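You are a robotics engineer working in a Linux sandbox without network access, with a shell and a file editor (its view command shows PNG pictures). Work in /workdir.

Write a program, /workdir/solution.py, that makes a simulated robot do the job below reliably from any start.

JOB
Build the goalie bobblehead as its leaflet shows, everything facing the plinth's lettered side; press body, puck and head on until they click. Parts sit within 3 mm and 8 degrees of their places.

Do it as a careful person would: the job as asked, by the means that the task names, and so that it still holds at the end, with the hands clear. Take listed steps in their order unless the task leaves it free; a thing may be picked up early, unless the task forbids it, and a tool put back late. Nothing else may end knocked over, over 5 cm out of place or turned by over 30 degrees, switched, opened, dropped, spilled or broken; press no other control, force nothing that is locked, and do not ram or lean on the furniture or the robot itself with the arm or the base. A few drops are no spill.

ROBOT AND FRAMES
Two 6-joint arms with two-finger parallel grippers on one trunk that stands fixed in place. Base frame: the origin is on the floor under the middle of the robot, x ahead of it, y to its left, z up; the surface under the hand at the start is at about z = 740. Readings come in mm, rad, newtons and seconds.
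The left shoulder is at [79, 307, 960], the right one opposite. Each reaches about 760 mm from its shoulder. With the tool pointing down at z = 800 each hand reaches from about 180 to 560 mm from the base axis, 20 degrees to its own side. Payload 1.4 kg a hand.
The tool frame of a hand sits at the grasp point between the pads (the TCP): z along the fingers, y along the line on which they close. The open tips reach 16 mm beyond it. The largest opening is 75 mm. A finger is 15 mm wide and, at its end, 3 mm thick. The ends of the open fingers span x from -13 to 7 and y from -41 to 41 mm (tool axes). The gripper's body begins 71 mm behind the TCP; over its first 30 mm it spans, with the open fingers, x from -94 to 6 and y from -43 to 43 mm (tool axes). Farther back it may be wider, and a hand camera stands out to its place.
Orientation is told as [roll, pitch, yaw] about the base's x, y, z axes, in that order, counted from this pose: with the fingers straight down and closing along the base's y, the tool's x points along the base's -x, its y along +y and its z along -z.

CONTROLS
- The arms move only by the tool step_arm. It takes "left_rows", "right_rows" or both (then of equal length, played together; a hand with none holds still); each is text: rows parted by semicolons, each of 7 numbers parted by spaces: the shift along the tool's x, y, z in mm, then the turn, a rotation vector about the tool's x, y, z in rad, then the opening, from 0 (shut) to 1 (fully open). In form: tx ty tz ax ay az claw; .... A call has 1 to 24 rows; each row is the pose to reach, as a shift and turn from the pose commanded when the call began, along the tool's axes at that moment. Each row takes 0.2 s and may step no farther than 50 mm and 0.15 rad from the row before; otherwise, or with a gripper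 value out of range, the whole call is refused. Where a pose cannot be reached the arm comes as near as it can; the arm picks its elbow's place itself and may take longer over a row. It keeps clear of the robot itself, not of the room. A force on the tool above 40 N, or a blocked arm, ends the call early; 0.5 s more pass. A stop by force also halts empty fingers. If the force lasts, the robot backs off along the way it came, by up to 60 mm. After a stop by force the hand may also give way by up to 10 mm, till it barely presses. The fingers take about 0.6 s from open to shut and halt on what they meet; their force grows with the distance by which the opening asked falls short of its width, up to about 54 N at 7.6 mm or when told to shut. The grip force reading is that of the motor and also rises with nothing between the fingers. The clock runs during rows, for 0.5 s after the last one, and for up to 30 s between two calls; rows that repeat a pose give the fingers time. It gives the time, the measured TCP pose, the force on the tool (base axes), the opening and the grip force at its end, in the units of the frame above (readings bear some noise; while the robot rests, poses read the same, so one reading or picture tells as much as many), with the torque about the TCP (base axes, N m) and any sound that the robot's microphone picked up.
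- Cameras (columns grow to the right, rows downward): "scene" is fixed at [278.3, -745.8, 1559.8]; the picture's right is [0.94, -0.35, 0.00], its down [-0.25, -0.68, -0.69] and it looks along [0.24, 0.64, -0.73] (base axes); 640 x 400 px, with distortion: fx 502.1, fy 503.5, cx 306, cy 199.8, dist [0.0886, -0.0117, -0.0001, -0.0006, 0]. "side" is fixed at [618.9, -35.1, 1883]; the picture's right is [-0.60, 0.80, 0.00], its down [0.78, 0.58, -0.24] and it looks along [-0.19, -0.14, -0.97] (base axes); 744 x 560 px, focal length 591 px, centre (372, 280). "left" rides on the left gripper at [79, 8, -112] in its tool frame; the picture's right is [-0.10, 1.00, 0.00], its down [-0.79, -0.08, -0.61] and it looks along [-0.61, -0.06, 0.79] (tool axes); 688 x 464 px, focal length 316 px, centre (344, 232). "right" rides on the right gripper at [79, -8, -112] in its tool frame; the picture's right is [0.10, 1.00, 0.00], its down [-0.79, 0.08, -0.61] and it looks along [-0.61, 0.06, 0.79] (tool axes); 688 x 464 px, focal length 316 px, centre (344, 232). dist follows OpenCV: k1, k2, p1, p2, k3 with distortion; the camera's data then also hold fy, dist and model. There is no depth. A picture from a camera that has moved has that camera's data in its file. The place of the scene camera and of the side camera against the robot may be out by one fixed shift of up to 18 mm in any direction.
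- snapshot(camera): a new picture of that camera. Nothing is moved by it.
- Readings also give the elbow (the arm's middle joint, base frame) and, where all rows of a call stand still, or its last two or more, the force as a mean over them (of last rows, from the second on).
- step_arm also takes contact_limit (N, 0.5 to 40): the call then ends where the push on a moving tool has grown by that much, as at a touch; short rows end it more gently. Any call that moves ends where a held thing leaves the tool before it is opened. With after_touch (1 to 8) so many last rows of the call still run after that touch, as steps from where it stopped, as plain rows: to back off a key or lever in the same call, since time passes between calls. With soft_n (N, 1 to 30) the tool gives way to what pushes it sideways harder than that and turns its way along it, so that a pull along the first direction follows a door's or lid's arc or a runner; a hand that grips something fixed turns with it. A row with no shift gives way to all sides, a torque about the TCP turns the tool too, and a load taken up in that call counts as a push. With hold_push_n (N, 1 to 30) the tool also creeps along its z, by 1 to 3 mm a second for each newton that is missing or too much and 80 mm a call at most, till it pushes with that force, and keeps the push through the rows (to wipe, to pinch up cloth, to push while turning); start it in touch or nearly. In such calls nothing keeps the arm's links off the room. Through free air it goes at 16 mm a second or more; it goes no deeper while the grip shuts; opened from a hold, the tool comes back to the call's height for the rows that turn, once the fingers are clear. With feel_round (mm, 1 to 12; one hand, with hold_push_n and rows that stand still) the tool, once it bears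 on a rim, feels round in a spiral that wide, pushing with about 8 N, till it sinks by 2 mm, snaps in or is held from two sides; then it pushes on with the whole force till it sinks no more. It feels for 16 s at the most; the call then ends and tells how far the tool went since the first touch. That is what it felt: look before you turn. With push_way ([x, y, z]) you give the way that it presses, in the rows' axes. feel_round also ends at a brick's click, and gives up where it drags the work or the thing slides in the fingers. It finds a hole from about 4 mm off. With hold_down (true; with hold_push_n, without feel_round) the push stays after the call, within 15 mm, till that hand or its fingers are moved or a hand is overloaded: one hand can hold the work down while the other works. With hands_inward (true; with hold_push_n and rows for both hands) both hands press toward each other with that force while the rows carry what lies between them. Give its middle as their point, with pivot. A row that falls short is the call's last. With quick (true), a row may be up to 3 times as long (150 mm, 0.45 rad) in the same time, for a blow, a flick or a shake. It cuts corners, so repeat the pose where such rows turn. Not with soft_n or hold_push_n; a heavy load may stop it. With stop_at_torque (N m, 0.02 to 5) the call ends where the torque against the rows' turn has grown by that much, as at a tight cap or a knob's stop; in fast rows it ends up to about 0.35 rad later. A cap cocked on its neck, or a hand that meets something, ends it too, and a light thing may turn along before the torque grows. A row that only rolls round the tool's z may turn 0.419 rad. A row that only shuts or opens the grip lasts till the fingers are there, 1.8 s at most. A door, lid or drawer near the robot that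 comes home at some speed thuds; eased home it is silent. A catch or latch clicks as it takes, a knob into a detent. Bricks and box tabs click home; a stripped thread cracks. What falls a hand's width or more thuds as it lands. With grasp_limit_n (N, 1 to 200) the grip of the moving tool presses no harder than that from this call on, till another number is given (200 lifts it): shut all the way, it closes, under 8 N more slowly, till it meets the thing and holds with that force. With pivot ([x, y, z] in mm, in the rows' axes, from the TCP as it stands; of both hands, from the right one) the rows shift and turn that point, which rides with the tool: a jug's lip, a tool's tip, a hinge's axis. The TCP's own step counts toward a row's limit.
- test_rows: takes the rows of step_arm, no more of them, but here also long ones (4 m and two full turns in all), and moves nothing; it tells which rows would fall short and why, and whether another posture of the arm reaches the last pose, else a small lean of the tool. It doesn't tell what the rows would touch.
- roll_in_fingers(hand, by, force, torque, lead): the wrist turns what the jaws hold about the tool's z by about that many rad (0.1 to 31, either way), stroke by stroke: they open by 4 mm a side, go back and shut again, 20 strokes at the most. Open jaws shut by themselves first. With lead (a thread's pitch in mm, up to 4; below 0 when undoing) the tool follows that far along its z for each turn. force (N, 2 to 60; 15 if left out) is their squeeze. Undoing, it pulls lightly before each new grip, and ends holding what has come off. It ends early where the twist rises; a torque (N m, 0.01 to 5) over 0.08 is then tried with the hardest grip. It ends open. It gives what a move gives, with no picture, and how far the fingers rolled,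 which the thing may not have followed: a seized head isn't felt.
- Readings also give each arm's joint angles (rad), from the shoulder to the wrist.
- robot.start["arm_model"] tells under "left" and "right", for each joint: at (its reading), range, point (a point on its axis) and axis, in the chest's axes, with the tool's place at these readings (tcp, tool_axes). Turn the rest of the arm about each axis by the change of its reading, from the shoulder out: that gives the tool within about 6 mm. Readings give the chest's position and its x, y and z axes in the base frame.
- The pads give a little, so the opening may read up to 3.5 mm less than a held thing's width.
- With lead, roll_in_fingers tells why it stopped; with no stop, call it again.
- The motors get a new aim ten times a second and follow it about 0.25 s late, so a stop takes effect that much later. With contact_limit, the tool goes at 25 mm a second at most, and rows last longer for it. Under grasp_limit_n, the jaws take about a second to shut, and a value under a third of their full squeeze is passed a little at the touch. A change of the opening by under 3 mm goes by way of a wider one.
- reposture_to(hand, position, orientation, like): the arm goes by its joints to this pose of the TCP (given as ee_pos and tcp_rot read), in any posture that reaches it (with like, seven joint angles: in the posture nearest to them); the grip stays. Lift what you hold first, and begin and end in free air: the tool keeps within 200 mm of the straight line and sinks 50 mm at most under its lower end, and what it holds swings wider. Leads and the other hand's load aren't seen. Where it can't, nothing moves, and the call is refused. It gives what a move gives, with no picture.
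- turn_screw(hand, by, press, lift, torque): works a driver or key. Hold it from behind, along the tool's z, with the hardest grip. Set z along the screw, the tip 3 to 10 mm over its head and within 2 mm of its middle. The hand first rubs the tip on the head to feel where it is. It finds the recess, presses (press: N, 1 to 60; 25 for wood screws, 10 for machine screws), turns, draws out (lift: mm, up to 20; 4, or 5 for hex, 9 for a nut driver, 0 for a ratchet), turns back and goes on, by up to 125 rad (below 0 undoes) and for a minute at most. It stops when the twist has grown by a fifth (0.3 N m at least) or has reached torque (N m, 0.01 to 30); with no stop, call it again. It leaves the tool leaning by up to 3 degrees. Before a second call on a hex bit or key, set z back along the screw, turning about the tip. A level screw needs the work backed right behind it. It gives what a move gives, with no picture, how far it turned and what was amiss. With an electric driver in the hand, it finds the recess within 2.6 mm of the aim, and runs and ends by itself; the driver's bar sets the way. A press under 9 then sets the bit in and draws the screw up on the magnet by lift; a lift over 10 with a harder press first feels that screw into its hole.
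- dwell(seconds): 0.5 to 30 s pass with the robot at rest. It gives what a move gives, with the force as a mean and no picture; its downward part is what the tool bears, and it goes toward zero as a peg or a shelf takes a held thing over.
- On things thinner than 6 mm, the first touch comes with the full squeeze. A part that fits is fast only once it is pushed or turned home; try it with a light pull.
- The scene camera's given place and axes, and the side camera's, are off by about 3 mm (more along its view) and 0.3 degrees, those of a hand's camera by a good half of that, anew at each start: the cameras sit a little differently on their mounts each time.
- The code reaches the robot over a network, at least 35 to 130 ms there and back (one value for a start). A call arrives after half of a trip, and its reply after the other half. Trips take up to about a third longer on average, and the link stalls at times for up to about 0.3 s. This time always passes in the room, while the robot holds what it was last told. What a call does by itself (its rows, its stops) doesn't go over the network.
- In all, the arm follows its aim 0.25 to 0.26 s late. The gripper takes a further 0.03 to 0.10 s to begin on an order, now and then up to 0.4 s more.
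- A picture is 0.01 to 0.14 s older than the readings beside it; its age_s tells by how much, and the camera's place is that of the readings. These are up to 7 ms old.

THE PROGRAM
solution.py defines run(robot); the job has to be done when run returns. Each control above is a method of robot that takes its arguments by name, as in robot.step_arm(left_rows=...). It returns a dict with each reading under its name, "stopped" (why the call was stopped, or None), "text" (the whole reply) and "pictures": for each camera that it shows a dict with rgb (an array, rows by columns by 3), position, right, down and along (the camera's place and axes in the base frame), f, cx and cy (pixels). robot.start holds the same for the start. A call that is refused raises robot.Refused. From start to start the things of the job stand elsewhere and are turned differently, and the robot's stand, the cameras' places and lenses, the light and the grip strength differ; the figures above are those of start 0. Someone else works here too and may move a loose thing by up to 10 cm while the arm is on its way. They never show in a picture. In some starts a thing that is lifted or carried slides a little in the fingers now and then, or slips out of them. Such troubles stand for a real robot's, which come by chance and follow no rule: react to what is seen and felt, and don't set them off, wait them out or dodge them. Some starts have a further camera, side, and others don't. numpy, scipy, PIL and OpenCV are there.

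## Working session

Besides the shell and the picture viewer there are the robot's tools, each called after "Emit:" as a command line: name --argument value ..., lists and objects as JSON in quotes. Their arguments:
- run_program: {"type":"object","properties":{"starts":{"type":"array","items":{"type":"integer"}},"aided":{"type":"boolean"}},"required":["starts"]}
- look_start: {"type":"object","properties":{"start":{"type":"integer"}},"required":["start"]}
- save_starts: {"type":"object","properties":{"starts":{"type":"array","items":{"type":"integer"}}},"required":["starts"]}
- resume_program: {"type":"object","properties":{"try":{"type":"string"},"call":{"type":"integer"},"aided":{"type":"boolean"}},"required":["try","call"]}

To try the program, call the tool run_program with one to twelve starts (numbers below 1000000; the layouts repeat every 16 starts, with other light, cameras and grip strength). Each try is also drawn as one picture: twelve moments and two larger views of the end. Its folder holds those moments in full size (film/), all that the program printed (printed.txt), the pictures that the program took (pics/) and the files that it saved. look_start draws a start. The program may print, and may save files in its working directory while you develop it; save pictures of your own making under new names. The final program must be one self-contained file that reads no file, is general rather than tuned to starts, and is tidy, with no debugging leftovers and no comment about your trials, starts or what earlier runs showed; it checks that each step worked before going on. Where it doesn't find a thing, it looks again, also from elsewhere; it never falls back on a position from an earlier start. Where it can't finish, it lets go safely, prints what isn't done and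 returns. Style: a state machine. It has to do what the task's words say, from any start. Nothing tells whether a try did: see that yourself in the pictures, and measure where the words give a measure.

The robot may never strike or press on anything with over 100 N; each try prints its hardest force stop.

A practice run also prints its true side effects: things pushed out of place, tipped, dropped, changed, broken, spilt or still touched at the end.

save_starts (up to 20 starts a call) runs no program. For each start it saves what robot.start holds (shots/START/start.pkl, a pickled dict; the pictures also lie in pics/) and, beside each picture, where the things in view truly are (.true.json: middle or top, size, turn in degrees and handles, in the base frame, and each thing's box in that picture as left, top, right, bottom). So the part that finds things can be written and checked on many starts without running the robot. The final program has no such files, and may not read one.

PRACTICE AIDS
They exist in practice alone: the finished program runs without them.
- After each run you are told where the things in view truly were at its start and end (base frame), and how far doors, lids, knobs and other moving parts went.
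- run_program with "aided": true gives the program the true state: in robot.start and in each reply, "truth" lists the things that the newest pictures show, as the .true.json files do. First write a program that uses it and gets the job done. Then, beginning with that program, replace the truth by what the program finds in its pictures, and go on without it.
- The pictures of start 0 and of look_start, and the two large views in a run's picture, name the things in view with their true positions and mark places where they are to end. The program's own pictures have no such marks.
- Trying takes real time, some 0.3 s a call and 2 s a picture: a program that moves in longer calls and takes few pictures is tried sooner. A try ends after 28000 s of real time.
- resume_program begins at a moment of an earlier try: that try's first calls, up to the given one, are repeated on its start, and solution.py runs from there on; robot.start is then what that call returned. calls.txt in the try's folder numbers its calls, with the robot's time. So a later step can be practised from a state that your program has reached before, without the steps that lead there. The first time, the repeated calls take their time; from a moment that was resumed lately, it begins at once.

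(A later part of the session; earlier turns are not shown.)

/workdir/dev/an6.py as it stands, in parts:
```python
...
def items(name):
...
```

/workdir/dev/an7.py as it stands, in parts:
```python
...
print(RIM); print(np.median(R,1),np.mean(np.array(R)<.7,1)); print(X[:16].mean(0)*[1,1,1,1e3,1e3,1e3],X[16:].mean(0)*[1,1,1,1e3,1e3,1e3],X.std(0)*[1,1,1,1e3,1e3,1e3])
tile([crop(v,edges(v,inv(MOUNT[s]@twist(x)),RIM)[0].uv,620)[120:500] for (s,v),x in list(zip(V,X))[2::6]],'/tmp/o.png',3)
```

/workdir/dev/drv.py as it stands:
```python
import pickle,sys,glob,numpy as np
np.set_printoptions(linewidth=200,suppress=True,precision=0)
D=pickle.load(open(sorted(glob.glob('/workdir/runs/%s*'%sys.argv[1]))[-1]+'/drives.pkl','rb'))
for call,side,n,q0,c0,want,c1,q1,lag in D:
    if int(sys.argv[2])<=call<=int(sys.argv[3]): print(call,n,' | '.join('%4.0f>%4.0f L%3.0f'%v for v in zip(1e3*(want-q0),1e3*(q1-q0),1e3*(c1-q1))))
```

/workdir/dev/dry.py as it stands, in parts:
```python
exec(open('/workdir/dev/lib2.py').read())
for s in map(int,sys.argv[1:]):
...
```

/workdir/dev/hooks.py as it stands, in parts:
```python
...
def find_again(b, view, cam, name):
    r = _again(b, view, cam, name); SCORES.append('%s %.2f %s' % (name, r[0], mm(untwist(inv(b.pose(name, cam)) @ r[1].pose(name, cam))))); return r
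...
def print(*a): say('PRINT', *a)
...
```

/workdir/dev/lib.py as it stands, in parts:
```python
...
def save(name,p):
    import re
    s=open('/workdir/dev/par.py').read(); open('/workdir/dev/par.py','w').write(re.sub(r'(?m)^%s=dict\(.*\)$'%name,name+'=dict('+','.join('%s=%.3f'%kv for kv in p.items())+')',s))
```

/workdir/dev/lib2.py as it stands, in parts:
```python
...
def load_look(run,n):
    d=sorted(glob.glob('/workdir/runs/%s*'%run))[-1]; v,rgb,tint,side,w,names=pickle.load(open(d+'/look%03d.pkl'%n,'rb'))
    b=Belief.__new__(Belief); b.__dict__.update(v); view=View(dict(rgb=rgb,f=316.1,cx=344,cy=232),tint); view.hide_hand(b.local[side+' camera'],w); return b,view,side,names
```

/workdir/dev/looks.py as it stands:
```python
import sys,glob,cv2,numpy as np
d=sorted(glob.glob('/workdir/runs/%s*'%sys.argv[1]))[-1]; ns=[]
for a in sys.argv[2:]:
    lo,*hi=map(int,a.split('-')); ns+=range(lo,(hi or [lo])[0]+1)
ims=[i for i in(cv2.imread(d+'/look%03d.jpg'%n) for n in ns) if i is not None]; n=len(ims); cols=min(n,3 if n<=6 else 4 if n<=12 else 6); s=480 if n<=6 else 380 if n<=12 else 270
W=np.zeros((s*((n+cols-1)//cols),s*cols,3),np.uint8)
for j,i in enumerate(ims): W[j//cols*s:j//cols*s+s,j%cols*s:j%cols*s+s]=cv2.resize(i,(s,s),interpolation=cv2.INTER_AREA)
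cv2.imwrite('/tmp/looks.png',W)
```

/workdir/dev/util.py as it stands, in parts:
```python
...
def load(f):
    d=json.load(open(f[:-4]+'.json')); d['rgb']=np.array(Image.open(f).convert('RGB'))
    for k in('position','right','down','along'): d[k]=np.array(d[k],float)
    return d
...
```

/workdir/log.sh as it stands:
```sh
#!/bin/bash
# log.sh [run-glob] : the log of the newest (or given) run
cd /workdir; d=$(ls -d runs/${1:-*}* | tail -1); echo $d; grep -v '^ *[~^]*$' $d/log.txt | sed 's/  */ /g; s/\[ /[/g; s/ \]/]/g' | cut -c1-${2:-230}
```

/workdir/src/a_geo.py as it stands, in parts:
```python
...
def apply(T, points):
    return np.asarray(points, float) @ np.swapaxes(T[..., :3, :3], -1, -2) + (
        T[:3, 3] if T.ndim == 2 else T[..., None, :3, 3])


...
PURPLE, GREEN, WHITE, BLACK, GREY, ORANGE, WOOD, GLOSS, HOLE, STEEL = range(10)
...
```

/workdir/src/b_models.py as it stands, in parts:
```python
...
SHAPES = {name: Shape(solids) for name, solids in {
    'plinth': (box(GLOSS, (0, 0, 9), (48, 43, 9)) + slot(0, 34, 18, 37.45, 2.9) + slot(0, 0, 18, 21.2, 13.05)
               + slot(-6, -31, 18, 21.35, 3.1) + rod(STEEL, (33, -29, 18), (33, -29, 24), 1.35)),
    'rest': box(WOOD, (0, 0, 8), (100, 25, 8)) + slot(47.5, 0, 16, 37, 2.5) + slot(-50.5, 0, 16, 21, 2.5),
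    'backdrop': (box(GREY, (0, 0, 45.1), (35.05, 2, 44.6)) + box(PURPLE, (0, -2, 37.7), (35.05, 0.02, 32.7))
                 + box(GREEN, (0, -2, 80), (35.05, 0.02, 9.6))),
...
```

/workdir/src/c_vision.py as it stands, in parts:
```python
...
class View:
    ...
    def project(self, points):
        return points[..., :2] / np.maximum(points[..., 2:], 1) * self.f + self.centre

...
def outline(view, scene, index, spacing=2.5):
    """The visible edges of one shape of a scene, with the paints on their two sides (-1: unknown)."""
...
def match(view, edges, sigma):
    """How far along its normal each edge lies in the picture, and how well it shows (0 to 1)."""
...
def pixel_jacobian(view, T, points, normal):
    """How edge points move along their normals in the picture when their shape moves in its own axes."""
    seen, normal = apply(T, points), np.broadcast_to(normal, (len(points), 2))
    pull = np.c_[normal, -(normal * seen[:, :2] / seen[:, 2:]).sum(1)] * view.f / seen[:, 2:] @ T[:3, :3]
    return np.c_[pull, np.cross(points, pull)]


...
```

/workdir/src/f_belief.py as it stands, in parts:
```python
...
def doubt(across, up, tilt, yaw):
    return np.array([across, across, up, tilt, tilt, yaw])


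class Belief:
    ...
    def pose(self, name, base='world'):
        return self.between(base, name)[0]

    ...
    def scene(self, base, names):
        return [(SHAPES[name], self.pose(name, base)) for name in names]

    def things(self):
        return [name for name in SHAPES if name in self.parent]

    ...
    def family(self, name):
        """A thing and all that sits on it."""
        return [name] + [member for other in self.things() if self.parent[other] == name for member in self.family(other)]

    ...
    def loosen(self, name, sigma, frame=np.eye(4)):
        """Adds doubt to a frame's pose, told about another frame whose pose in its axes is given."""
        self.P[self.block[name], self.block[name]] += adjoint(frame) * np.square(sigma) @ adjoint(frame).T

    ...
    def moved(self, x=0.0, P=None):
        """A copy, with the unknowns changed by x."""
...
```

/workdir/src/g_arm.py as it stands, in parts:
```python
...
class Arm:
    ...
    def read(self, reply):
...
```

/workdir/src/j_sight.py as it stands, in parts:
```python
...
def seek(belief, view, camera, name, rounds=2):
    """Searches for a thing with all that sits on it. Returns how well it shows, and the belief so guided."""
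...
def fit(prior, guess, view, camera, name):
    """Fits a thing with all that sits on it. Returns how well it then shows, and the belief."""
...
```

```bash
cd /workdir; ./log.sh 014_start1 200 | tail -42; python3 dev/looks.py 014_start1 10-21
```

```text
runs/014_start1
[0] == start ['backdrop'] t=0
[5] == survey ['backdrop'] t=10
[20] recognise 1 plinth 0.81 [444. -153.] -90
[20] == choose ['backdrop'] t=34
[22] recognise 2 rest 0.67 [460. -351.] -84
[22] == reach ['backdrop'] t=40 right backdrop to plinth z52 p0.40 c12 [0. 34.]
[24] look 3 rest 0.79 [0.5 -1. 2.2 0.7 0.6 0.2] backdrop 0.88 [0.1 -0.1 0.1 0.1 -0. -0.]
[26] look 4 rest 0.74 [-0.7 -0.2 -0. 0. 0.1 0.2] backdrop 0.89 [0. -0. 0. 0.1 0. 0.]
[31] TRUTH backdrop board [477.0, -394.0, 791.0] -84.0 -> [472.0, -395.0, 791.0] -84.0 tilt 8 [746.0, 836.0]
[33] look 5 rest 0.56 [-0.3 0.1 -0.7 0.1 0. 0.] backdrop 0.80 [0.8 0.1 0.7 7.6 0. 0.2]
[36] look 6 backdrop 0.90 [-0.9 0.1 0.2 0. -0. -0.1]
[38] look 7 backdrop 0.85 [-0. -0. -0. -0. 0. -0.] plinth 0.78 [-0.5 0.9 -1. 0.1 0.1 -0.1]
[40] look 8 backdrop 0.80 [0. -0. 0. 0. -0. -0.] plinth 0.88 [-0.3 0.3 0.2 0.1 0. 0.1]
[48] steer 8 [1.7 2.2 -7.6 -0.1 -0.2 0.1] -> [-0. 0.7 1. 0.4 0.5 -0.4] 0.5
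[49] look 9 backdrop 0.85 [-0. -0. 0. -0. 0. 0.] plinth 0.85 [0.4 -0.3 0. 0. -0. 0.]
[54] press 2 h -10.0 -> -11.2 [0.4 1.] [0.6 0.9] F [4.9 1.1 3.2]
[55] press 5 h -11.2 -> -13.0 [0.6 0.9] [0.3 1.2] F [0.8 0. 5.8]
[57] look 10 backdrop 0.79 [-0. -0. 0. -0. 0. -0.] plinth 0.84 [0.1 -0.3 -0.5 -0. 0.1 0.1]
[57] == release ['backdrop'] t=98 w=71.0
[60] look 11 plinth 0.85 [-0.4 0.3 0.8 0.1 0.1 0.]
[60] PRINT backdrop: 1.2 mm and 0.7 degrees from its place 0.8666693753340142 [-0.11 -0.63 1. 0.01 0. 0.]
[60] == choose ['body'] t=105 w=75.0
[62] recognise 12 body 0.70 [311. -323.] 167
[62] == reach ['body'] t=111 right body to plinth z86 p0.25 c14 [0. 0.]
[65] look 13 body 0.74 [-0.8 -0.1 -0. -0.1 0.2 0.2]
[67] look 14 body 0.71 [-0. 0.5 0.1 -0. 0. 0.]
[70] look 15 body 0.70 [0.2 0.3 0.4 -0.1 0. 0.]
[72] TEXT stopped in row 6 (right hand): the held thing left the tool; the commanded pose is now the measured one ['stopped in row 6 (right hand): the held thing left the tool; the commanded pose is n
[73] PRINT grasp: the right arm was stopped: stopped in row 6 (right hand): the held thing left the tool; the commanded pose is now the measured one
[73] == recover ['body'] t=134 w=7.0[ WARN:0@0.015] global loadsave.cpp:275 findDecoder imread_('/workdir/runs/014_start1/look016.jpg'): can't open/read file: check file path/integrity
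[ WARN:0@0.015] global loadsave.cpp:275 findDecoder imread_('/workdir/runs/014_start1/look017.jpg'): can't open/read file: check file path/integrity
[ WARN:0@0.015] global loadsave.cpp:275 findDecoder imread_('/workdir/runs/014_start1/look018.jpg'): can't open/read file: check file path/integrity
[ WARN:0@0.015] global loadsave.cpp:275 findDecoder imread_('/workdir/runs/014_start1/look019.jpg'): can't open/read file: check file path/integrity
[ WARN:0@0.015] global loadsave.cpp:275 findDecoder imread_('/workdir/runs/014_start1/look020.jpg'): can't open/read file: check file path/integrity
[ WARN:0@0.015] global loadsave.cpp:275 findDecoder imread_('/workdir/runs/014_start1/look021.jpg'): can't open/read file: check file path/integrity
```

View /tmp/looks.png

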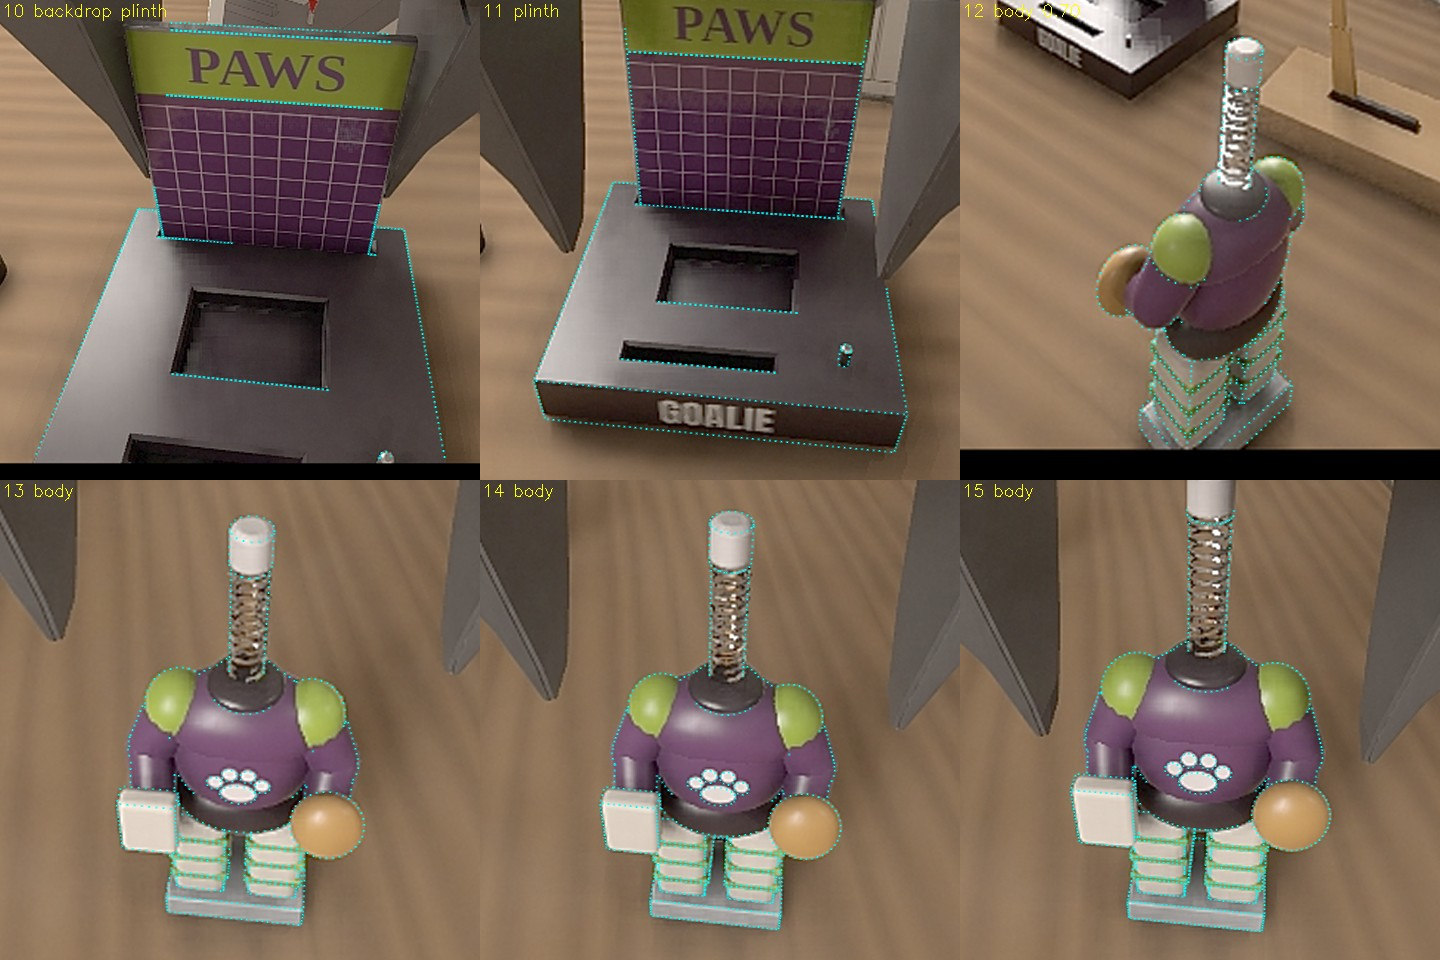

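```bash
cd /workdir && tail -5 runs/014_start1/calls.txt | cut -c1-260; tail -3 runs/014_start1/log.txt | cut -c1-700;  ./log.sh 014_start2 170 | grep -v -E "look|steer" | head -70
```

```text
69 129.9 s step_arm
70 130.0 s snapshot
71 132.1 s step_arm
72 133.7 s step_arm
73 134.5 s reposture_to
[72] TEXT stopped in row 6 (right hand): the held thing left the tool; the commanded pose is now the measured one ['stopped in row 6 (right hand): the held thing left the tool; the commanded pose is now the measured one']
[73] PRINT grasp: the right arm was stopped: stopped in row 6 (right hand): the held thing left the tool; the commanded pose is now the measured one
[73] == recover ['body'] t=134 w=7.0
runs/014_start2
[0] == start ['backdrop'] t=0
[4] == survey ['backdrop'] t=8
[19] recognise 1 plinth 0.80 [424. 212.] -45
[19] == choose ['backdrop'] t=34
[21] recognise 2 rest 0.79 [554. 43.] -14
[23] recognise 3 head 0.75 [315. 143.] 84
[23] == reach ['backdrop'] t=47 right head to world z46 p0.40 c24 [360. -120.]
[47] == release ['backdrop'] t=87 w=46.9
[49] == choose ['backdrop'] t=91 w=75.2
[52] == reach ['backdrop'] t=98 right backdrop to plinth z50 p0.85 c15 [0. 34.]
[59] TRUTH backdrop board [605.0, 37.0, 791.0] -14.0 -> [607.0, 43.0, 791.0] -14.0 tilt 8 [746.0, 836.0]
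[87] press 2 h -1.5 -> -2.9 [-0. 1.5] [1.6 -5.3] F [-1.5 -0.8 6.4]
[88] press 5 h -2.9 -> -4.8 [1.6 -5.3] [1.7 -5.3] F [-2.8 -2.9 9.2]
[107] press 2 h -0.3 -> -1.5 [-0.4 -1.2] [-0.5 -6.2] F [-1.4 -1.4 8.8]
[108] press 5 h -1.5 -> -3.1 [-0.5 -6.2] [0.8 -5.3] F [-3.2 -3.4 10.6]
[125] press 2 h -5.2 -> -14.2 [-0.3 2.8] [-1.8 1.5] F [-2.2 -3.5 8.]
[126] press 5 h -14.2 -> -14.8 [-1.8 1.5] [-0.7 1.9] F [-0.6 -0.1 8.6]
[128] == release ['backdrop'] t=215 w=70.9
[131] PRINT backdrop: 0.2 mm and 0.5 degrees from its place 0.9125431840612612 [0.07 -0.19 0.15 0. -0. 0.01]
[131] == choose ['body'] t=220 w=75.0
[133] recognise 29 body 0.58 [550. 215.] 125
[133] == reach ['body'] t=226 left body to world z69 p0.70 c26 [400. 0.]
[166] == release ['body'] t=281 w=58.7
[168] == choose ['body'] t=285 w=75.0
[171] == reach ['body'] t=294 left body to plinth z70 p0.55 c13 [0. 0.]
[200] TEXT None ['heard: snap']
[200] press 2 h -2.2 -> -6.8 [0.5 -0.1] [0.4 -0.3] F [3.5 -2.2 1.3]
[201] == release ['body'] t=346 w=58.1
[204] PRINT body: 0.5 mm and 0.3 degrees from its place 0.6127111815299477 [0.06 -0.16 0.48 -0. -0. 0.]
[204] == choose ['stick'] t=351 w=75.2
[206] == reach ['stick'] t=357 right stick to plinth z59 p0.87 c19 [-6. -31.]
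[237] press 2 h 2.7 -> 1.4 [-2. -2.7] [-0.1 -7.4] F [-2.5 0.7 7.7]
[238] press 5 h 1.4 -> -4.3 [-0.1 -7.4] [2.1 -3.4] F [-1.4 -0.8 9.1]
[252] press 2 h 2.3 -> 2.4 [-2.4 -2.9] [-0.4 -4.8] F [-3.2 -3.3 9.2]
[253] press 5 h 2.4 -> 0.9 [-0.4 -4.8] [-0.5 -4.6] F [-4.1 -3.3 12.7]
[272] press 2 h -0.8 -> -1.5 [0.2 0.2] [-2.4 -0.8] F [-3. -2.3 9.]
[273] press 5 h -1.5 -> -10.3 [-2.4 -0.8] [0.7 0.8] F [-1.2 -2.2 7.3]
[275] == release ['stick'] t=460 w=4.6
[276] TRUTH goalie stick [394.0, 206.0, 789.0] -49.0 -> [398.0, 208.0, 789.0] -49.0 tilt 0 [749.0, 829.0]
[278] PRINT stick: 1.0 mm and 1.5 degrees from its place 0.7389398881913859 [0.52 0.26 0.82 -0.02 -0.01 -0.01]
[278] == choose ['puck'] t=466 w=24.1
[280] recognise 64 puck 0.85 [401. 110.] 0
[280] == reach ['puck'] t=470 left puck to plinth z19 p0.10 c26 [33. -29.]
[284] TRUTH tiny puck [411.0, 109.0, 745.0] -36.0 -> [362.0, 140.0, 745.0] -42.0 tilt 0 [740.0, 750.0]
[308] PRINT reach: the puck is not between the fingers
[308] == recover ['puck'] t=515 w=31.5
[309] == survey ['puck'] t=518 w=31.5
[325] recognise 68 plinth 0.66 [418. 221.] -49
[325] == choose ['puck'] t=548 w=31.5
[327] recognise 69 puck 0.78 [351. 141.] 0
[327] == reach ['puck'] t=554 left puck to plinth z19 p0.10 c25 [33. -29.]
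[346] PRINT align: the puck is not seen where it was
[346] == recover ['puck'] t=591 w=16.6
```

```bash
cd /workdir && ./log.sh 014_start2 170 | awk -F'[][]' '($2>=53 && $2<=128)||($2>=215 && $2<=346)' | grep -E "look|steer"; python3 dev/looks.py 014_start2 14-25
```

```text
[54] look 12 rest 0.74 [0.5 -1.3 2.2 0.1 0.1 0.] backdrop 0.89 [0. -0.1 0. 0. -0. -0.]
[56] look 13 rest 0.69 [-0.4 0.1 0.5 -0. 0. -0.] backdrop 0.87 [0. -0. 0. 0. -0. -0.]
[67] steer 8 [1. 2.4 1.3 -0.1 0. -0.1] -> [-0.9 0.2 -0.2 0.5 0.1 -0.3] 0.5
[71] steer 3 [4.6 2.8 3.2 -0.4 0.5 0.6] -> [0.9 0.3 -0.4 0.3 0.5 -0.1] 0.6
[72] look 14 rest 0.60 [1.1 0.7 -0.1 -0. 0.1 -0.] backdrop 0.84 [0.3 0.1 0.5 -6.4 -0.2 0.5]
[75] look 15 backdrop 0.89 [-0. -0. 2.8 -0.3 -0.2 -0.1]
[77] look 16 backdrop 0.89 [-0. -0.4 0.1 -0.7 -0. -0.] plinth 0.91 [-0. -1.2 -0.9 -0.1 0.1 0.1]
[79] look 17 backdrop 0.91 [-0. -0.2 0. -0.3 -0. 0.] plinth 0.86 [-0.6 -0.3 0.3 0.1 0.1 0.]
[82] steer 3 [5.2 1.8 -9. 0.6 -0.2 -0.9] -> [0.2 0.1 0.1 0.8 0.9 -0.2] 0.4
[83] look 18 backdrop 0.85 [-0. -0.1 0. -0.2 0. -0.] plinth 0.78 [-0. 0.5 1. 0.1 -0. 0.1]
[90] look 19 backdrop 0.74 [-0. -0.1 0. -0.1 -0. -0.] plinth 0.36 [-0.2 -0.1 -0.3 0. 0. -0.]
[93] look 20 backdrop 0.88 [-0. -0.1 0. -0.1 0. -0.] plinth 0.82 [-0.1 1. 0.3 0. 0. -0.1]
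[98] steer 5 [1.2 1. -6.4 0.1 -0.1 -0.5] -> [-0.6 -0.4 0.4 0.2 0.1 0.] 1.1
[99] look 21 backdrop 0.90 [-0. -0.1 0. -0.1 0. -0.] plinth 0.80 [-0.2 -0. -0.6 -0. 0. -0.1]
[101] look 22 backdrop 0.89 [-0. -0. 0. -0.1 0. 0.] plinth 0.80 [0. -0.1 -0.3 -0. -0. -0.]
[110] look 23 backdrop 0.87 [-0. -0. 0. -0. 0. 0.] plinth 0.79 [-0.9 -0. -0.7 -0.1 0.2 -0.1]
[113] look 24 backdrop 0.91 [-0. -0. 0. -0.1 0. -0.] plinth 0.84 [-0. 0.5 0.6 0.1 -0. -0.]
[120] steer 7 [-0.4 2.9 -6.7 0.5 -0.1 -0.] -> [0.1 0.7 1.3 0.8 -0.5 -0.] 0.7
[121] look 25 backdrop 0.86 [-0. -0. 0. -0. 0. 0.] plinth 0.75 [0.4 0.1 0.1 0. 0. -0.]
[123] look 26 backdrop 0.84 [-0. -0. 0. -0. 0. 0.] plinth 0.72 [-0.1 0.5 0.9 0. 0. 0.]
[128] look 27 backdrop 0.85 [-0. -0. 0. -0. 0. 0.] plinth 0.55 [-0.3 -0.2 0.3 -0. -0. 0.]
[220] look 50 rest 0.73 [-0.2 -0. -0. -0. -0. -0.] stick 0.74 [-0. 0. -0. -0. 0. 0.]
[223] look 51 stick 0.81 [0.4 -1.4 0.6 -4.3 0.6 2.3]
[225] look 52 stick 0.78 [0. 0. -0.1 -1. 0.2 0.2] plinth 0.71 [-1.5 -0.1 -0.7 -0.2 0.2 0.]
[227] look 53 stick 0.73 [-0. -0.1 0. -0.2 0. 0.1] plinth 0.69 [0.6 -0.5 0.3 -0.1 0. 0.]
[230] steer 3 [3. 1.7 -9. 0.3 -0.1 -0.4] -> [0.5 -0.7 -1.5 0.6 0.9 -0.1] 0.8
[231] look 54 stick 0.76 [0. -0.2 0.1 -0.1 -0. -0.] plinth 0.67 [-0.1 0.1 0.7 0. 0. 0.]
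[240] look 55 stick 0.76 [0. 0. -0. 0. -0. -0.1] plinth 0.61 [2.6 0.8 -1.9 -0.1 0.2 -2.1]
[243] look 56 stick 0.70 [0. -0.1 0. 0. -0. -0.1] plinth 0.68 [-3.6 0.5 0.6 0. -0. 0.4]
[246] look 57 stick 0.75 [0. -0.1 0. -0.1 -0. -0.] plinth 0.67 [0.3 -0.2 0.2 0. -0. -0.]
[255] look 58 stick 0.75 [0. -0.1 0. -0.1 -0. -0.1] plinth 0.66 [2.6 0.3 -0.6 -0.1 0. -0.4]
[258] look 59 stick 0.69 [0. -0. 0. 0. -0. -0.] plinth 0.69 [-2.4 0.5 1. 0. 0.1 0.]
[263] steer 5 [-0.8 0.4 -5.8 -0.1 0. 0.] -> [-0.6 0.3 0.3 0.1 -0.2 0.4] 1.0
[264] look 60 stick 0.76 [0. -0. 0. -0. -0. -0.1] plinth 0.70 [-0.7 0.2 0.5 0. 0. -0.1]
[266] look 61 stick 0.78 [0. -0. 0. -0.1 -0. -0.1] plinth 0.67 [0.1 -0.4 -1. -0.1 0. -0.1]
[275] look 62 stick 0.66 [0. 0. -0. -0. -0. -0.] plinth 0.68 [1.3 -0.5 -0.7 -0.1 0. -0.4]
[278] look 63 plinth 0.68 [-1.5 0.5 0.9 0. 0.1 -0.]
[286] look 65 puck 0.48 [-22.4 34.8 0.3 0. 0. -0.1]
[288] look 66 puck 0.62 [27.5 25.5 0.2 -0. -0.1 0.]
[291] steer 3 [-25.2 -28.5 5.7 0.5 0.3 0.2] -> [-0.4 -0.8 0.3 -0.1 0.1 0.2] 0.7
[307] steer 12 [0.2 -1.7 11.2 0. 0. 0.2] -> [0.8 -0.9 9.2 -0.2 0.2 0.2] 4.6
[308] look 67 puck 0.50 [25.8 20.2 0. 0. -0.1 -0.]
[331] look 70 puck 0.81 [0.2 -0.1 -1.1 0. 0. -0.]
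[333] look 71 puck 0.80 [0.1 0. -0.9 0. 0. -0.]
[336] steer 3 [-1.7 -2.3 -2.6 0.1 -0.3 0.1] -> [-1.2 0.1 -1.8 -0.4 -0.1 0.1] 0.9
[339] look 72 puck 0.77 [-0.4 -0.1 -0.6 0.1 -0.1 -0.]
[342] look 73 puck 0.92 [-0.1 0.6 -0.4 -0.5 1.4 0.1]
[344] look 74 puck 0.84 [0.1 0.1 -0. 3.6 -3.7 -0.] plinth 0.62 [-0.5 1.1 0.8 0.3 0.1 0.2]
[346] look 75 puck 0.22 [1.7 9. 1.8 12.6 0.1 0.]
```

View /tmp/looks.png

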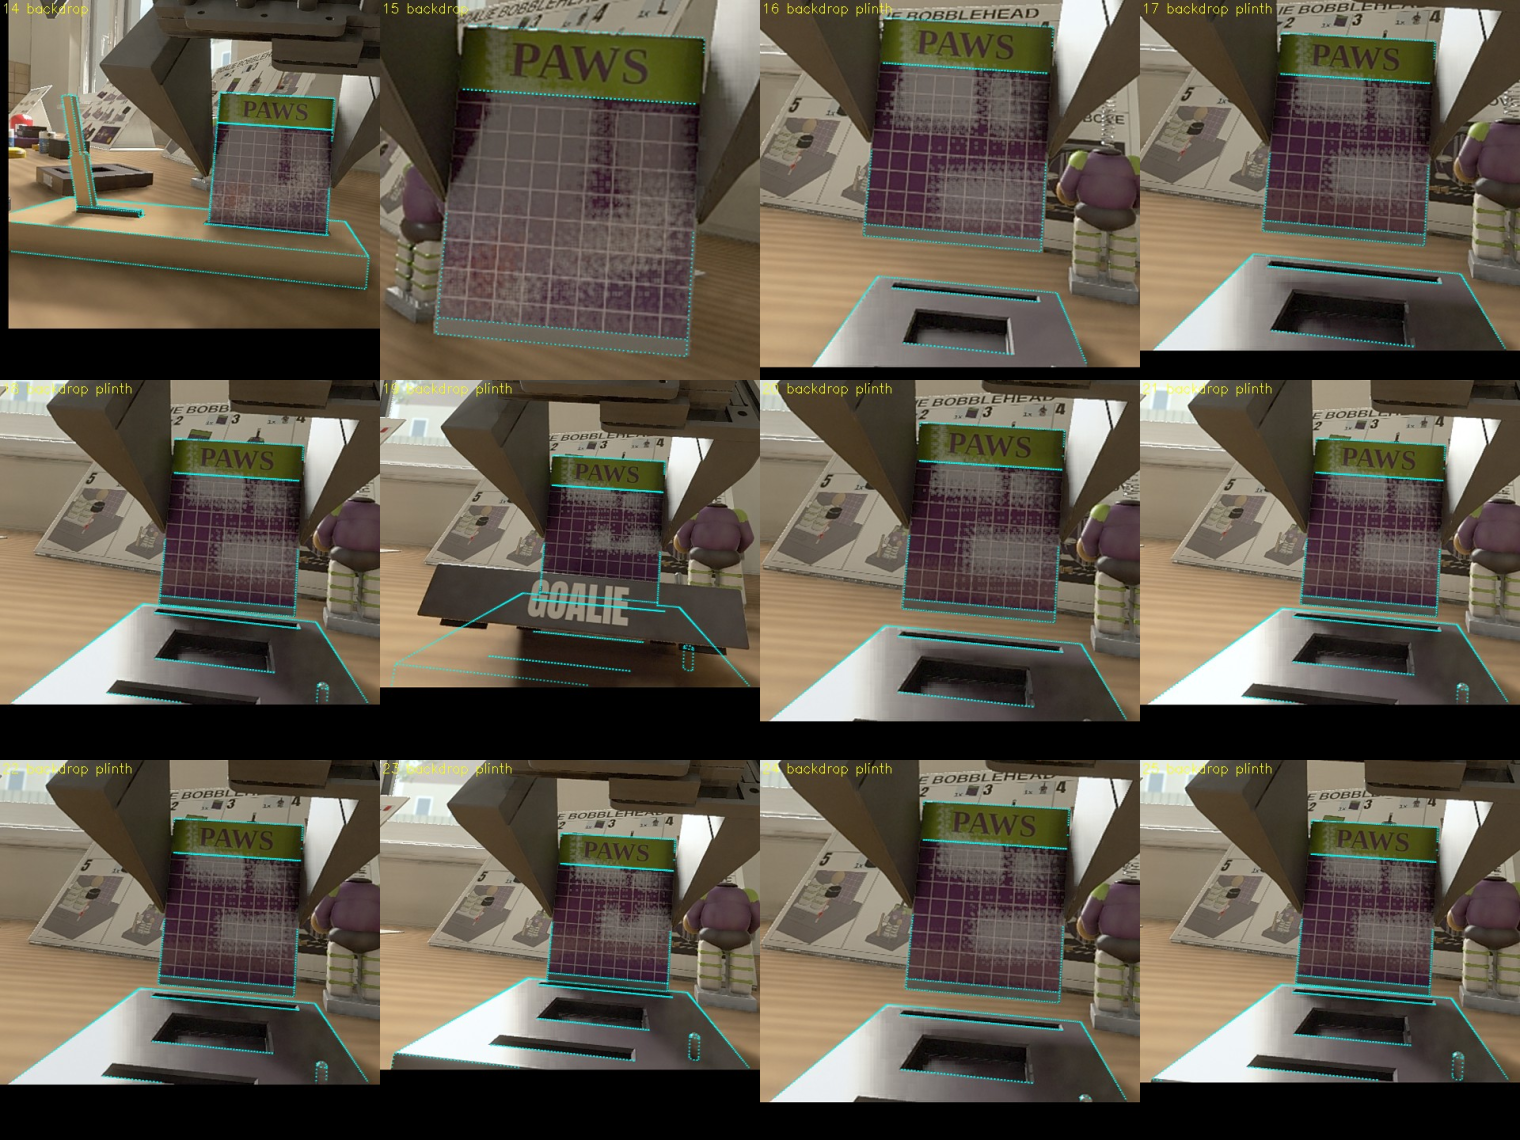

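```bash
cd /workdir && python3 dev/looks.py 014_start2 53-55 58 61 62 65 66 70 73-75;  python3 dev/drv.py 014_start2 296 302
```

```text
296 1    0>   1 L -0 |   25>  -1 L 68 |    0>   4 L -3 |  -24>  -5 L-56 |   12>   3 L 29 |    0>  -0 L  0
297 1    0>   2 L -1 |   24>   7 L 75 |    0> -10 L 11 |  -23>   9 L-81 |    9>   1 L 33 |    0>  -0 L  0
298 1    0>  -0 L  1 |    0> -19 L 47 |   43>  32 L 34 |  -63> -31 L-86 |    8>  -1 L 39 |    0>  -1 L  1
299 1    0>  -0 L  1 |   37>  31 L 73 |  -23> -54 L  9 |    0>  52 L-73 |    9>   0 L 44 |    0>   0 L -1
300 1    0>   1 L -0 |    0> -19 L 48 |   43>  31 L 42 |  -63> -30 L-86 |    9>   2 L 49 |    0>   2 L -2
301 1    0>   1 L -0 |   25>   3 L 93 |    0>   1 L 16 |  -22>  -2 L-74 |    6>  -0 L 52 |    0>  -1 L  1
302 1    0>  -0 L  1 |   21>   0 L 93 |    0>  -0 L 17 |  -20>   0 L-74 |    7>  -0 L 52 |    0>  -0 L  0
```

View /tmp/looks.png

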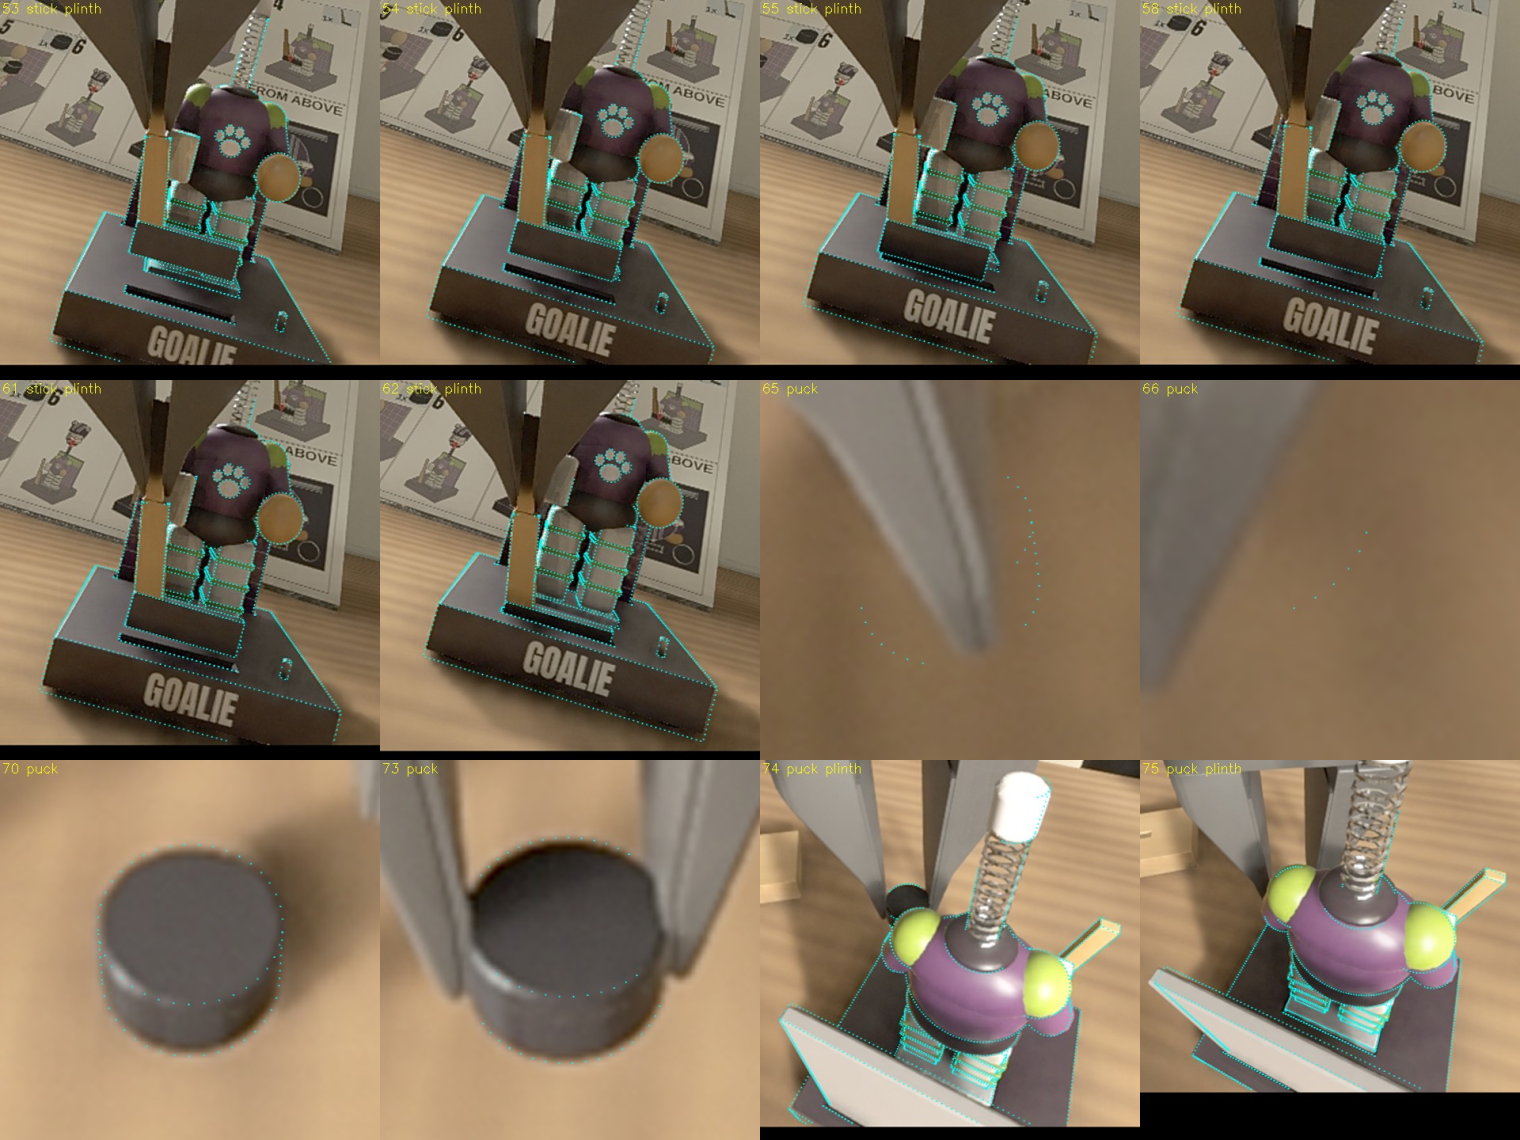

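```bash
cd /workdir && cat > /tmp/a.py <<'E'
exec(open('/workdir/dev/lib2.py').read())
ims=[]
for run,n,c,h in (('014_start2',19,None,0),('014_start2',52,None,0),('013',7,None,0),('014_start2',63,None,0)):
    b,view,side,names=load_look(run,n); cam=side+' camera'
    if n!=19: b=find_again(b,view,cam,'plinth').belief
    T=b.pose('plinth',cam); uv=view.project(apply(T,SHAPES['plinth'].corners)).clip(0,view.size)
    lo,hi=uv.min(0)-10,uv.max(0)+10; s=min(780/(hi-lo)[0],480/(hi-lo)[1]); M=np.c_[-np.eye(2)*s,np.array([390,240])+(lo+hi)/2*s]
    im=cv2.warpAffine((255*(view.rgb/255)**.5).astype(np.uint8),M,(780,480),flags=cv2.INTER_CUBIC)
    if n!=19:
        e=outline(view,b.scene(cam,b.things()),b.things().index('plinth'),6)
        for u in e.uv@M[:,:2].T+M[:,2]: cv2.circle(im,tuple((u*8).astype(int)),5,(255,0,0),-1,cv2.LINE_AA,3)
    ims.append(im)
Image.fromarray(np.vstack([np.hstack(ims[:2]),np.hstack(ims[2:])])).save('/tmp/o.png')
import json
for f in glob.glob('/workdir/shots/1/pics/*.true.json')[:1]:
    for t in json.load(open(f))['things']:
        if any(w in t['name'] for w in('plinth','puck','stick','backdrop','body','head','spring','slotted')): print({k:t[k] for k in t if k not in('box',)})
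E
python3 /tmp/a.py
```

```text
{'name': 'backdrop board', 'centre': [477.0, -394.0, 791.0], 'size': [72.0, 4.0, 90.0], 'yaw': -84.0, 'tilt': 0, 'foot_top_z': [746.0, 836.0]}
{'name': 'goalie stick', 'centre': [466.0, -292.0, 787.0], 'size': [51.0, 4.0, 80.0], 'yaw': -84.0, 'tilt': 0, 'foot_top_z': [747.0, 827.0]}
{'name': 'goalie body', 'centre': [326.0, -311.0, 786.0], 'size': [64.0, 35.0, 93.0], 'yaw': 169.0, 'tilt': 0, 'foot_top_z': [740.0, 833.0]}
{'name': 'tiny puck', 'centre': [475.0, -49.0, 745.0], 'size': [18.0, 18.0, 10.0], 'yaw': -39.0, 'tilt': 0, 'foot_top_z': [740.0, 750.0]}
{'name': 'polar bear head', 'centre': [419.0, -519.0, 772.0], 'size': [53.0, 56.0, 64.0], 'yaw': 25.0, 'tilt': 0, 'foot_top_z': [740.0, 804.0]}
{'name': 'neck spring', 'centre': [325.0, -317.0, 855.0], 'moves': 'turns', 'axis': [-0.98, 0.19, 0.0], 'pivot': [325.0, -317.0, 876.0], 'now': -0.0, 'shut_open': [0.0, 10.0]}
{'name': 'bobblehead plinth', 'centre': [455.0, -150.0, 752.0], 'size': [96.0, 86.0, 24.0], 'yaw': -90.0, 'tilt': 0, 'foot_top_z': [740.0, 764.0]}
{'name': 'slotted rest', 'centre': [472.0, -347.0, 748.0], 'size': [200.0, 50.0, 16.0], 'yaw': -84.0, 'tilt': 0, 'foot_top_z': [740.0, 756.0]}
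```

View /tmp/o.png

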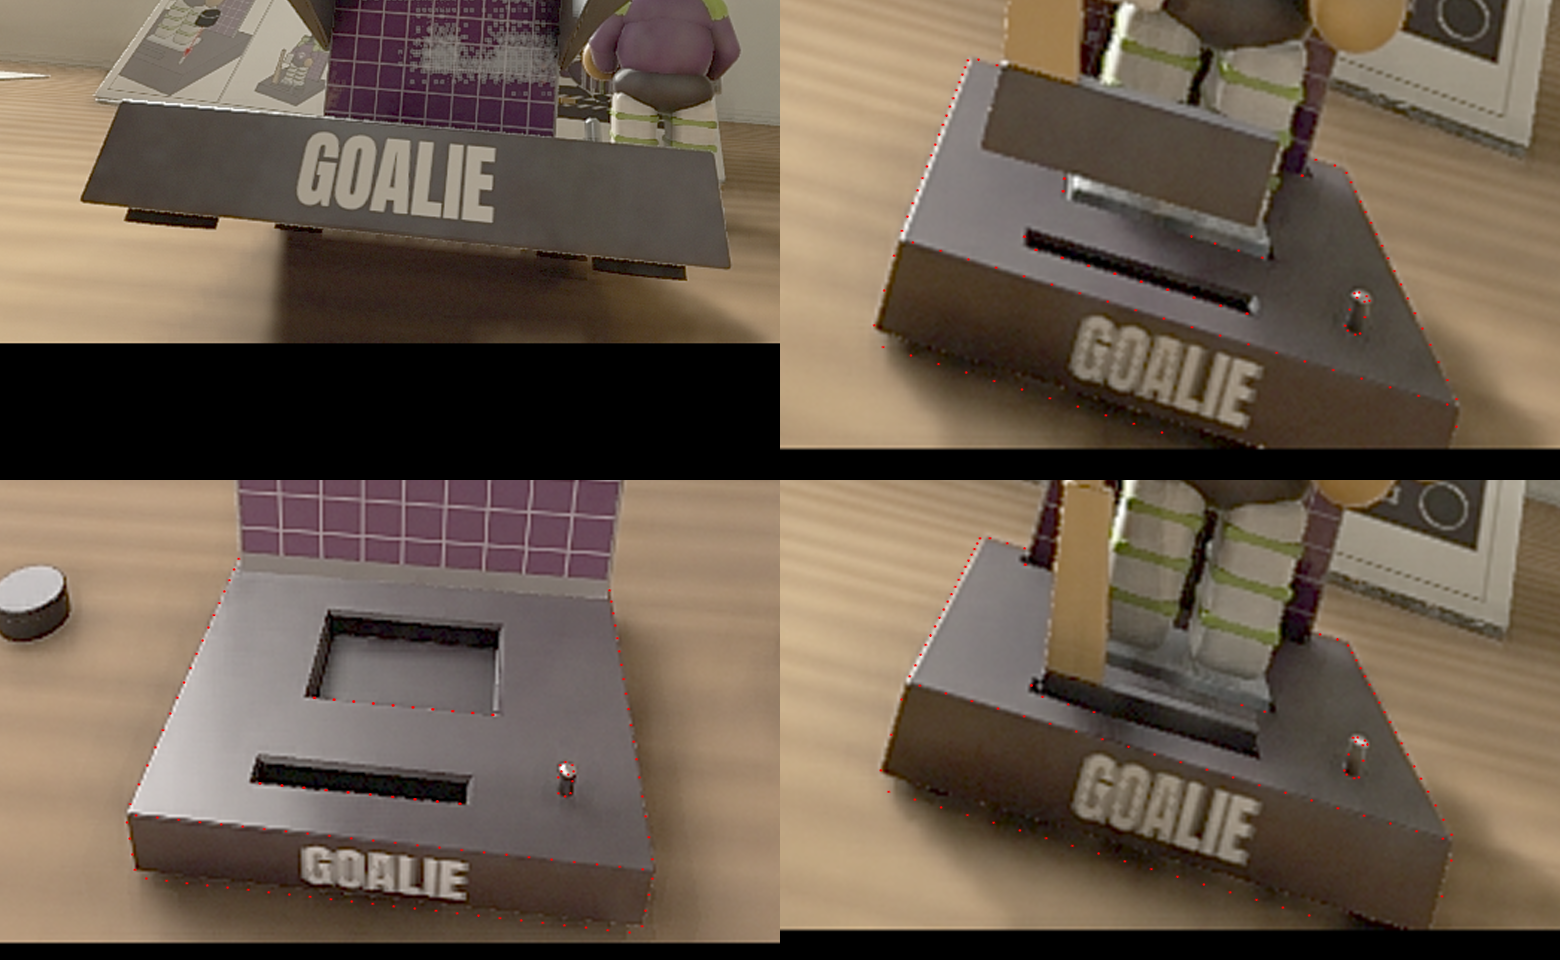

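```bash
cd /workdir && sed -i "s/box(GLOSS, (0, 0, 9), (48, 43, 9))/box(GLOSS, (0, 0, 10.5), (48, 43, 7.5))/" src/b_models.py && cat > dev/resid.py <<'E'
exec(open('/workdir/dev/lib2.py').read())
# resid.py run-globs... : mean outward residual (mm) of each model edge
from collections import defaultdict
R=defaultdict(list); want=sys.argv[1].split(',')
for g in sys.argv[2:]:
  for d in sorted(glob.glob('/workdir/runs/%s*'%g)):
    fs=sorted(glob.glob(d+'/look*.pkl'))
    for f in fs[::2]:
        b,view,side,names=load_look(os.path.basename(d),int(f[-7:-4])); cam=side+' camera'
        for root in dict.fromkeys(b.root(n) for n in names if n in SHAPES):
            if not set(b.family(root))&set(want): continue
            p=b.moved(); p.loosen(root,doubt(3,3,.03,.03*(root!='puck'))); s,b=fit(p,seek(b,view,cam,root)[1],view,cam,root)
            if s<.6: continue
            scene=b.scene(cam,b.things())
            for n in set(b.family(root))&set(want):
                e=outline(view,scene,b.things().index(n)); sh=SHAPES[n]; T=b.pose(n,cam)
                if len(e.uv)<9: continue
                miss,merit=match(view,e,1.5); pull=pixel_jacobian(view,T,e.points,e.normal)[:,:3]
                u=np.einsum('sij,nsj->nsi',sh.unscale,e.points[:,None]-sh.centre)
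                on=np.where(sh.round==0,np.abs(np.sort(np.abs(u),-1)[...,1:]-1).sum(-1),np.where(sh.round==2,np.abs(np.hypot(u[...,0],u[...,1])-1)+np.maximum(np.abs(u[...,2])-1,0),np.abs(np.linalg.norm(u,axis=-1)-1))); i=on.argmin(1); u=u[np.arange(len(i)),i]
                G=defaultdict(list)
                for k in np.flatnonzero(merit>.15):
                    key=np.where(np.abs(u[k])>.9999,np.sign(u[k]),0)
                    if sh.round[i[k]]: key[:2]=0
                    if sh.paint[i[k]]==HOLE: key[2]=0
                    out=sh.axes[i[k]]@(key+(u[k]*[1,1,sh.round[i[k]]==3] if sh.round[i[k]] else 0))
                    G[n,int(i[k]),tuple(key.astype(int).tolist())].append(miss[k]/np.linalg.norm(pull[k])*np.sign(pull[k]@out))
                for k,v in G.items():
                    if len(v)>3: R[k].append(np.median(v))
for k in sorted(R):
    if len(R[k])>3: print(k,len(R[k]),'%.2f +- %.2f'%(np.median(R[k]),1.48*np.median(np.abs(R[k]-np.median(R[k])))))
E
time python3 dev/resid.py plinth,stick,puck,backdrop,rest 013 014
```

```text
('backdrop', 0, (-1, -1, 0)) 25 0.32 +- 0.07
('backdrop', 0, (0, -1, -1)) 24 0.07 +- 0.10
('backdrop', 0, (0, -1, 1)) 20 -0.16 +- 0.15
('backdrop', 0, (0, 1, 1)) 4 0.00 +- 0.05
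('backdrop', 0, (1, -1, 0)) 24 0.58 +- 0.11
('backdrop', 1, (-1, -1, 0)) 38 0.20 +- 0.12
('backdrop', 1, (0, -1, -1)) 25 0.03 +- 0.06
('backdrop', 1, (0, -1, 1)) 31 0.02 +- 0.02
('backdrop', 1, (0, 1, 1)) 31 0.01 +- 0.02
('backdrop', 1, (1, -1, 0)) 38 0.33 +- 0.16
('backdrop', 2, (-1, -1, 0)) 5 0.57 +- 0.27
('backdrop', 2, (0, -1, 1)) 29 -0.06 +- 0.13
('backdrop', 2, (0, 1, 1)) 20 0.01 +- 0.14
('backdrop', 2, (1, -1, 0)) 13 0.70 +- 0.05
('plinth', 0, (-1, -1, 0)) 12 -0.17 +- 0.07
('plinth', 0, (-1, 0, 1)) 33 -0.01 +- 0.02
('plinth', 0, (0, -1, -1)) 13 0.27 +- 0.10
('plinth', 0, (0, -1, 1)) 14 0.00 +- 0.16
('plinth', 0, (0, 1, 1)) 31 0.05 +- 0.09
('plinth', 0, (1, -1, 0)) 10 -0.23 +- 0.32
('plinth', 0, (1, 0, 1)) 33 0.00 +- 0.04
('plinth', 1, (0, -1, 0)) 30 0.02 +- 0.05
('plinth', 2, (0, -1, 0)) 31 -0.01 +- 0.05
('plinth', 3, (-1, 0, 0)) 5 0.05 +- 0.02
('plinth', 3, (0, -1, 0)) 17 0.04 +- 0.02
('plinth', 4, (0, 0, -1)) 9 -0.10 +- 0.08
('plinth', 4, (0, 0, 0)) 16 -0.03 +- 0.11
('plinth', 4, (0, 0, 1)) 16 0.08 +- 0.11
('rest', 0, (-1, -1, 0)) 4 0.25 +- 0.06
('rest', 0, (-1, 0, 1)) 5 0.07 +- 0.13
('rest', 0, (0, -1, -1)) 5 -0.04 +- 0.19
('rest', 0, (0, -1, 1)) 6 -0.02 +- 0.09
('rest', 0, (0, 1, 1)) 6 -0.11 +- 0.14
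('rest', 0, (1, -1, 0)) 4 0.11 +- 0.02
('rest', 0, (1, 0, 1)) 4 -0.11 +- 0.14
('rest', 1, (0, -1, 0)) 5 0.21 +- 0.12
('stick', 0, (-1, -1, 0)) 6 -0.03 +- 0.05
('stick', 0, (-1, 1, 0)) 5 -0.00 +- 0.06
('stick', 0, (0, -1, -1)) 5 0.07 +- 0.07
('stick', 0, (0, -1, 1)) 12 0.02 +- 0.25
('stick', 0, (0, 1, 1)) 13 -0.03 +- 0.12
('stick', 0, (1, -1, 0)) 6 -0.11 +- 0.13
('stick', 1, (-1, -1, 0)) 12 -0.06 +- 0.23
('stick', 1, (0, -1, 1)) 4 0.30 +- 0.08
('stick', 1, (1, -1, 0)) 12 0.21 +- 0.18
('stick', 1, (1, 1, 0)) 8 0.04 +- 0.14
('stick', 2, (-1, -1, 0)) 5 -0.05 +- 0.02
('stick', 2, (1, -1, 0)) 5 -0.09 +- 0.04
('stick', 2, (1, 1, 0)) 6 -0.22 +- 0.11
real	0m26.927s
user	0m52.092s
sys	0m1.195s
```

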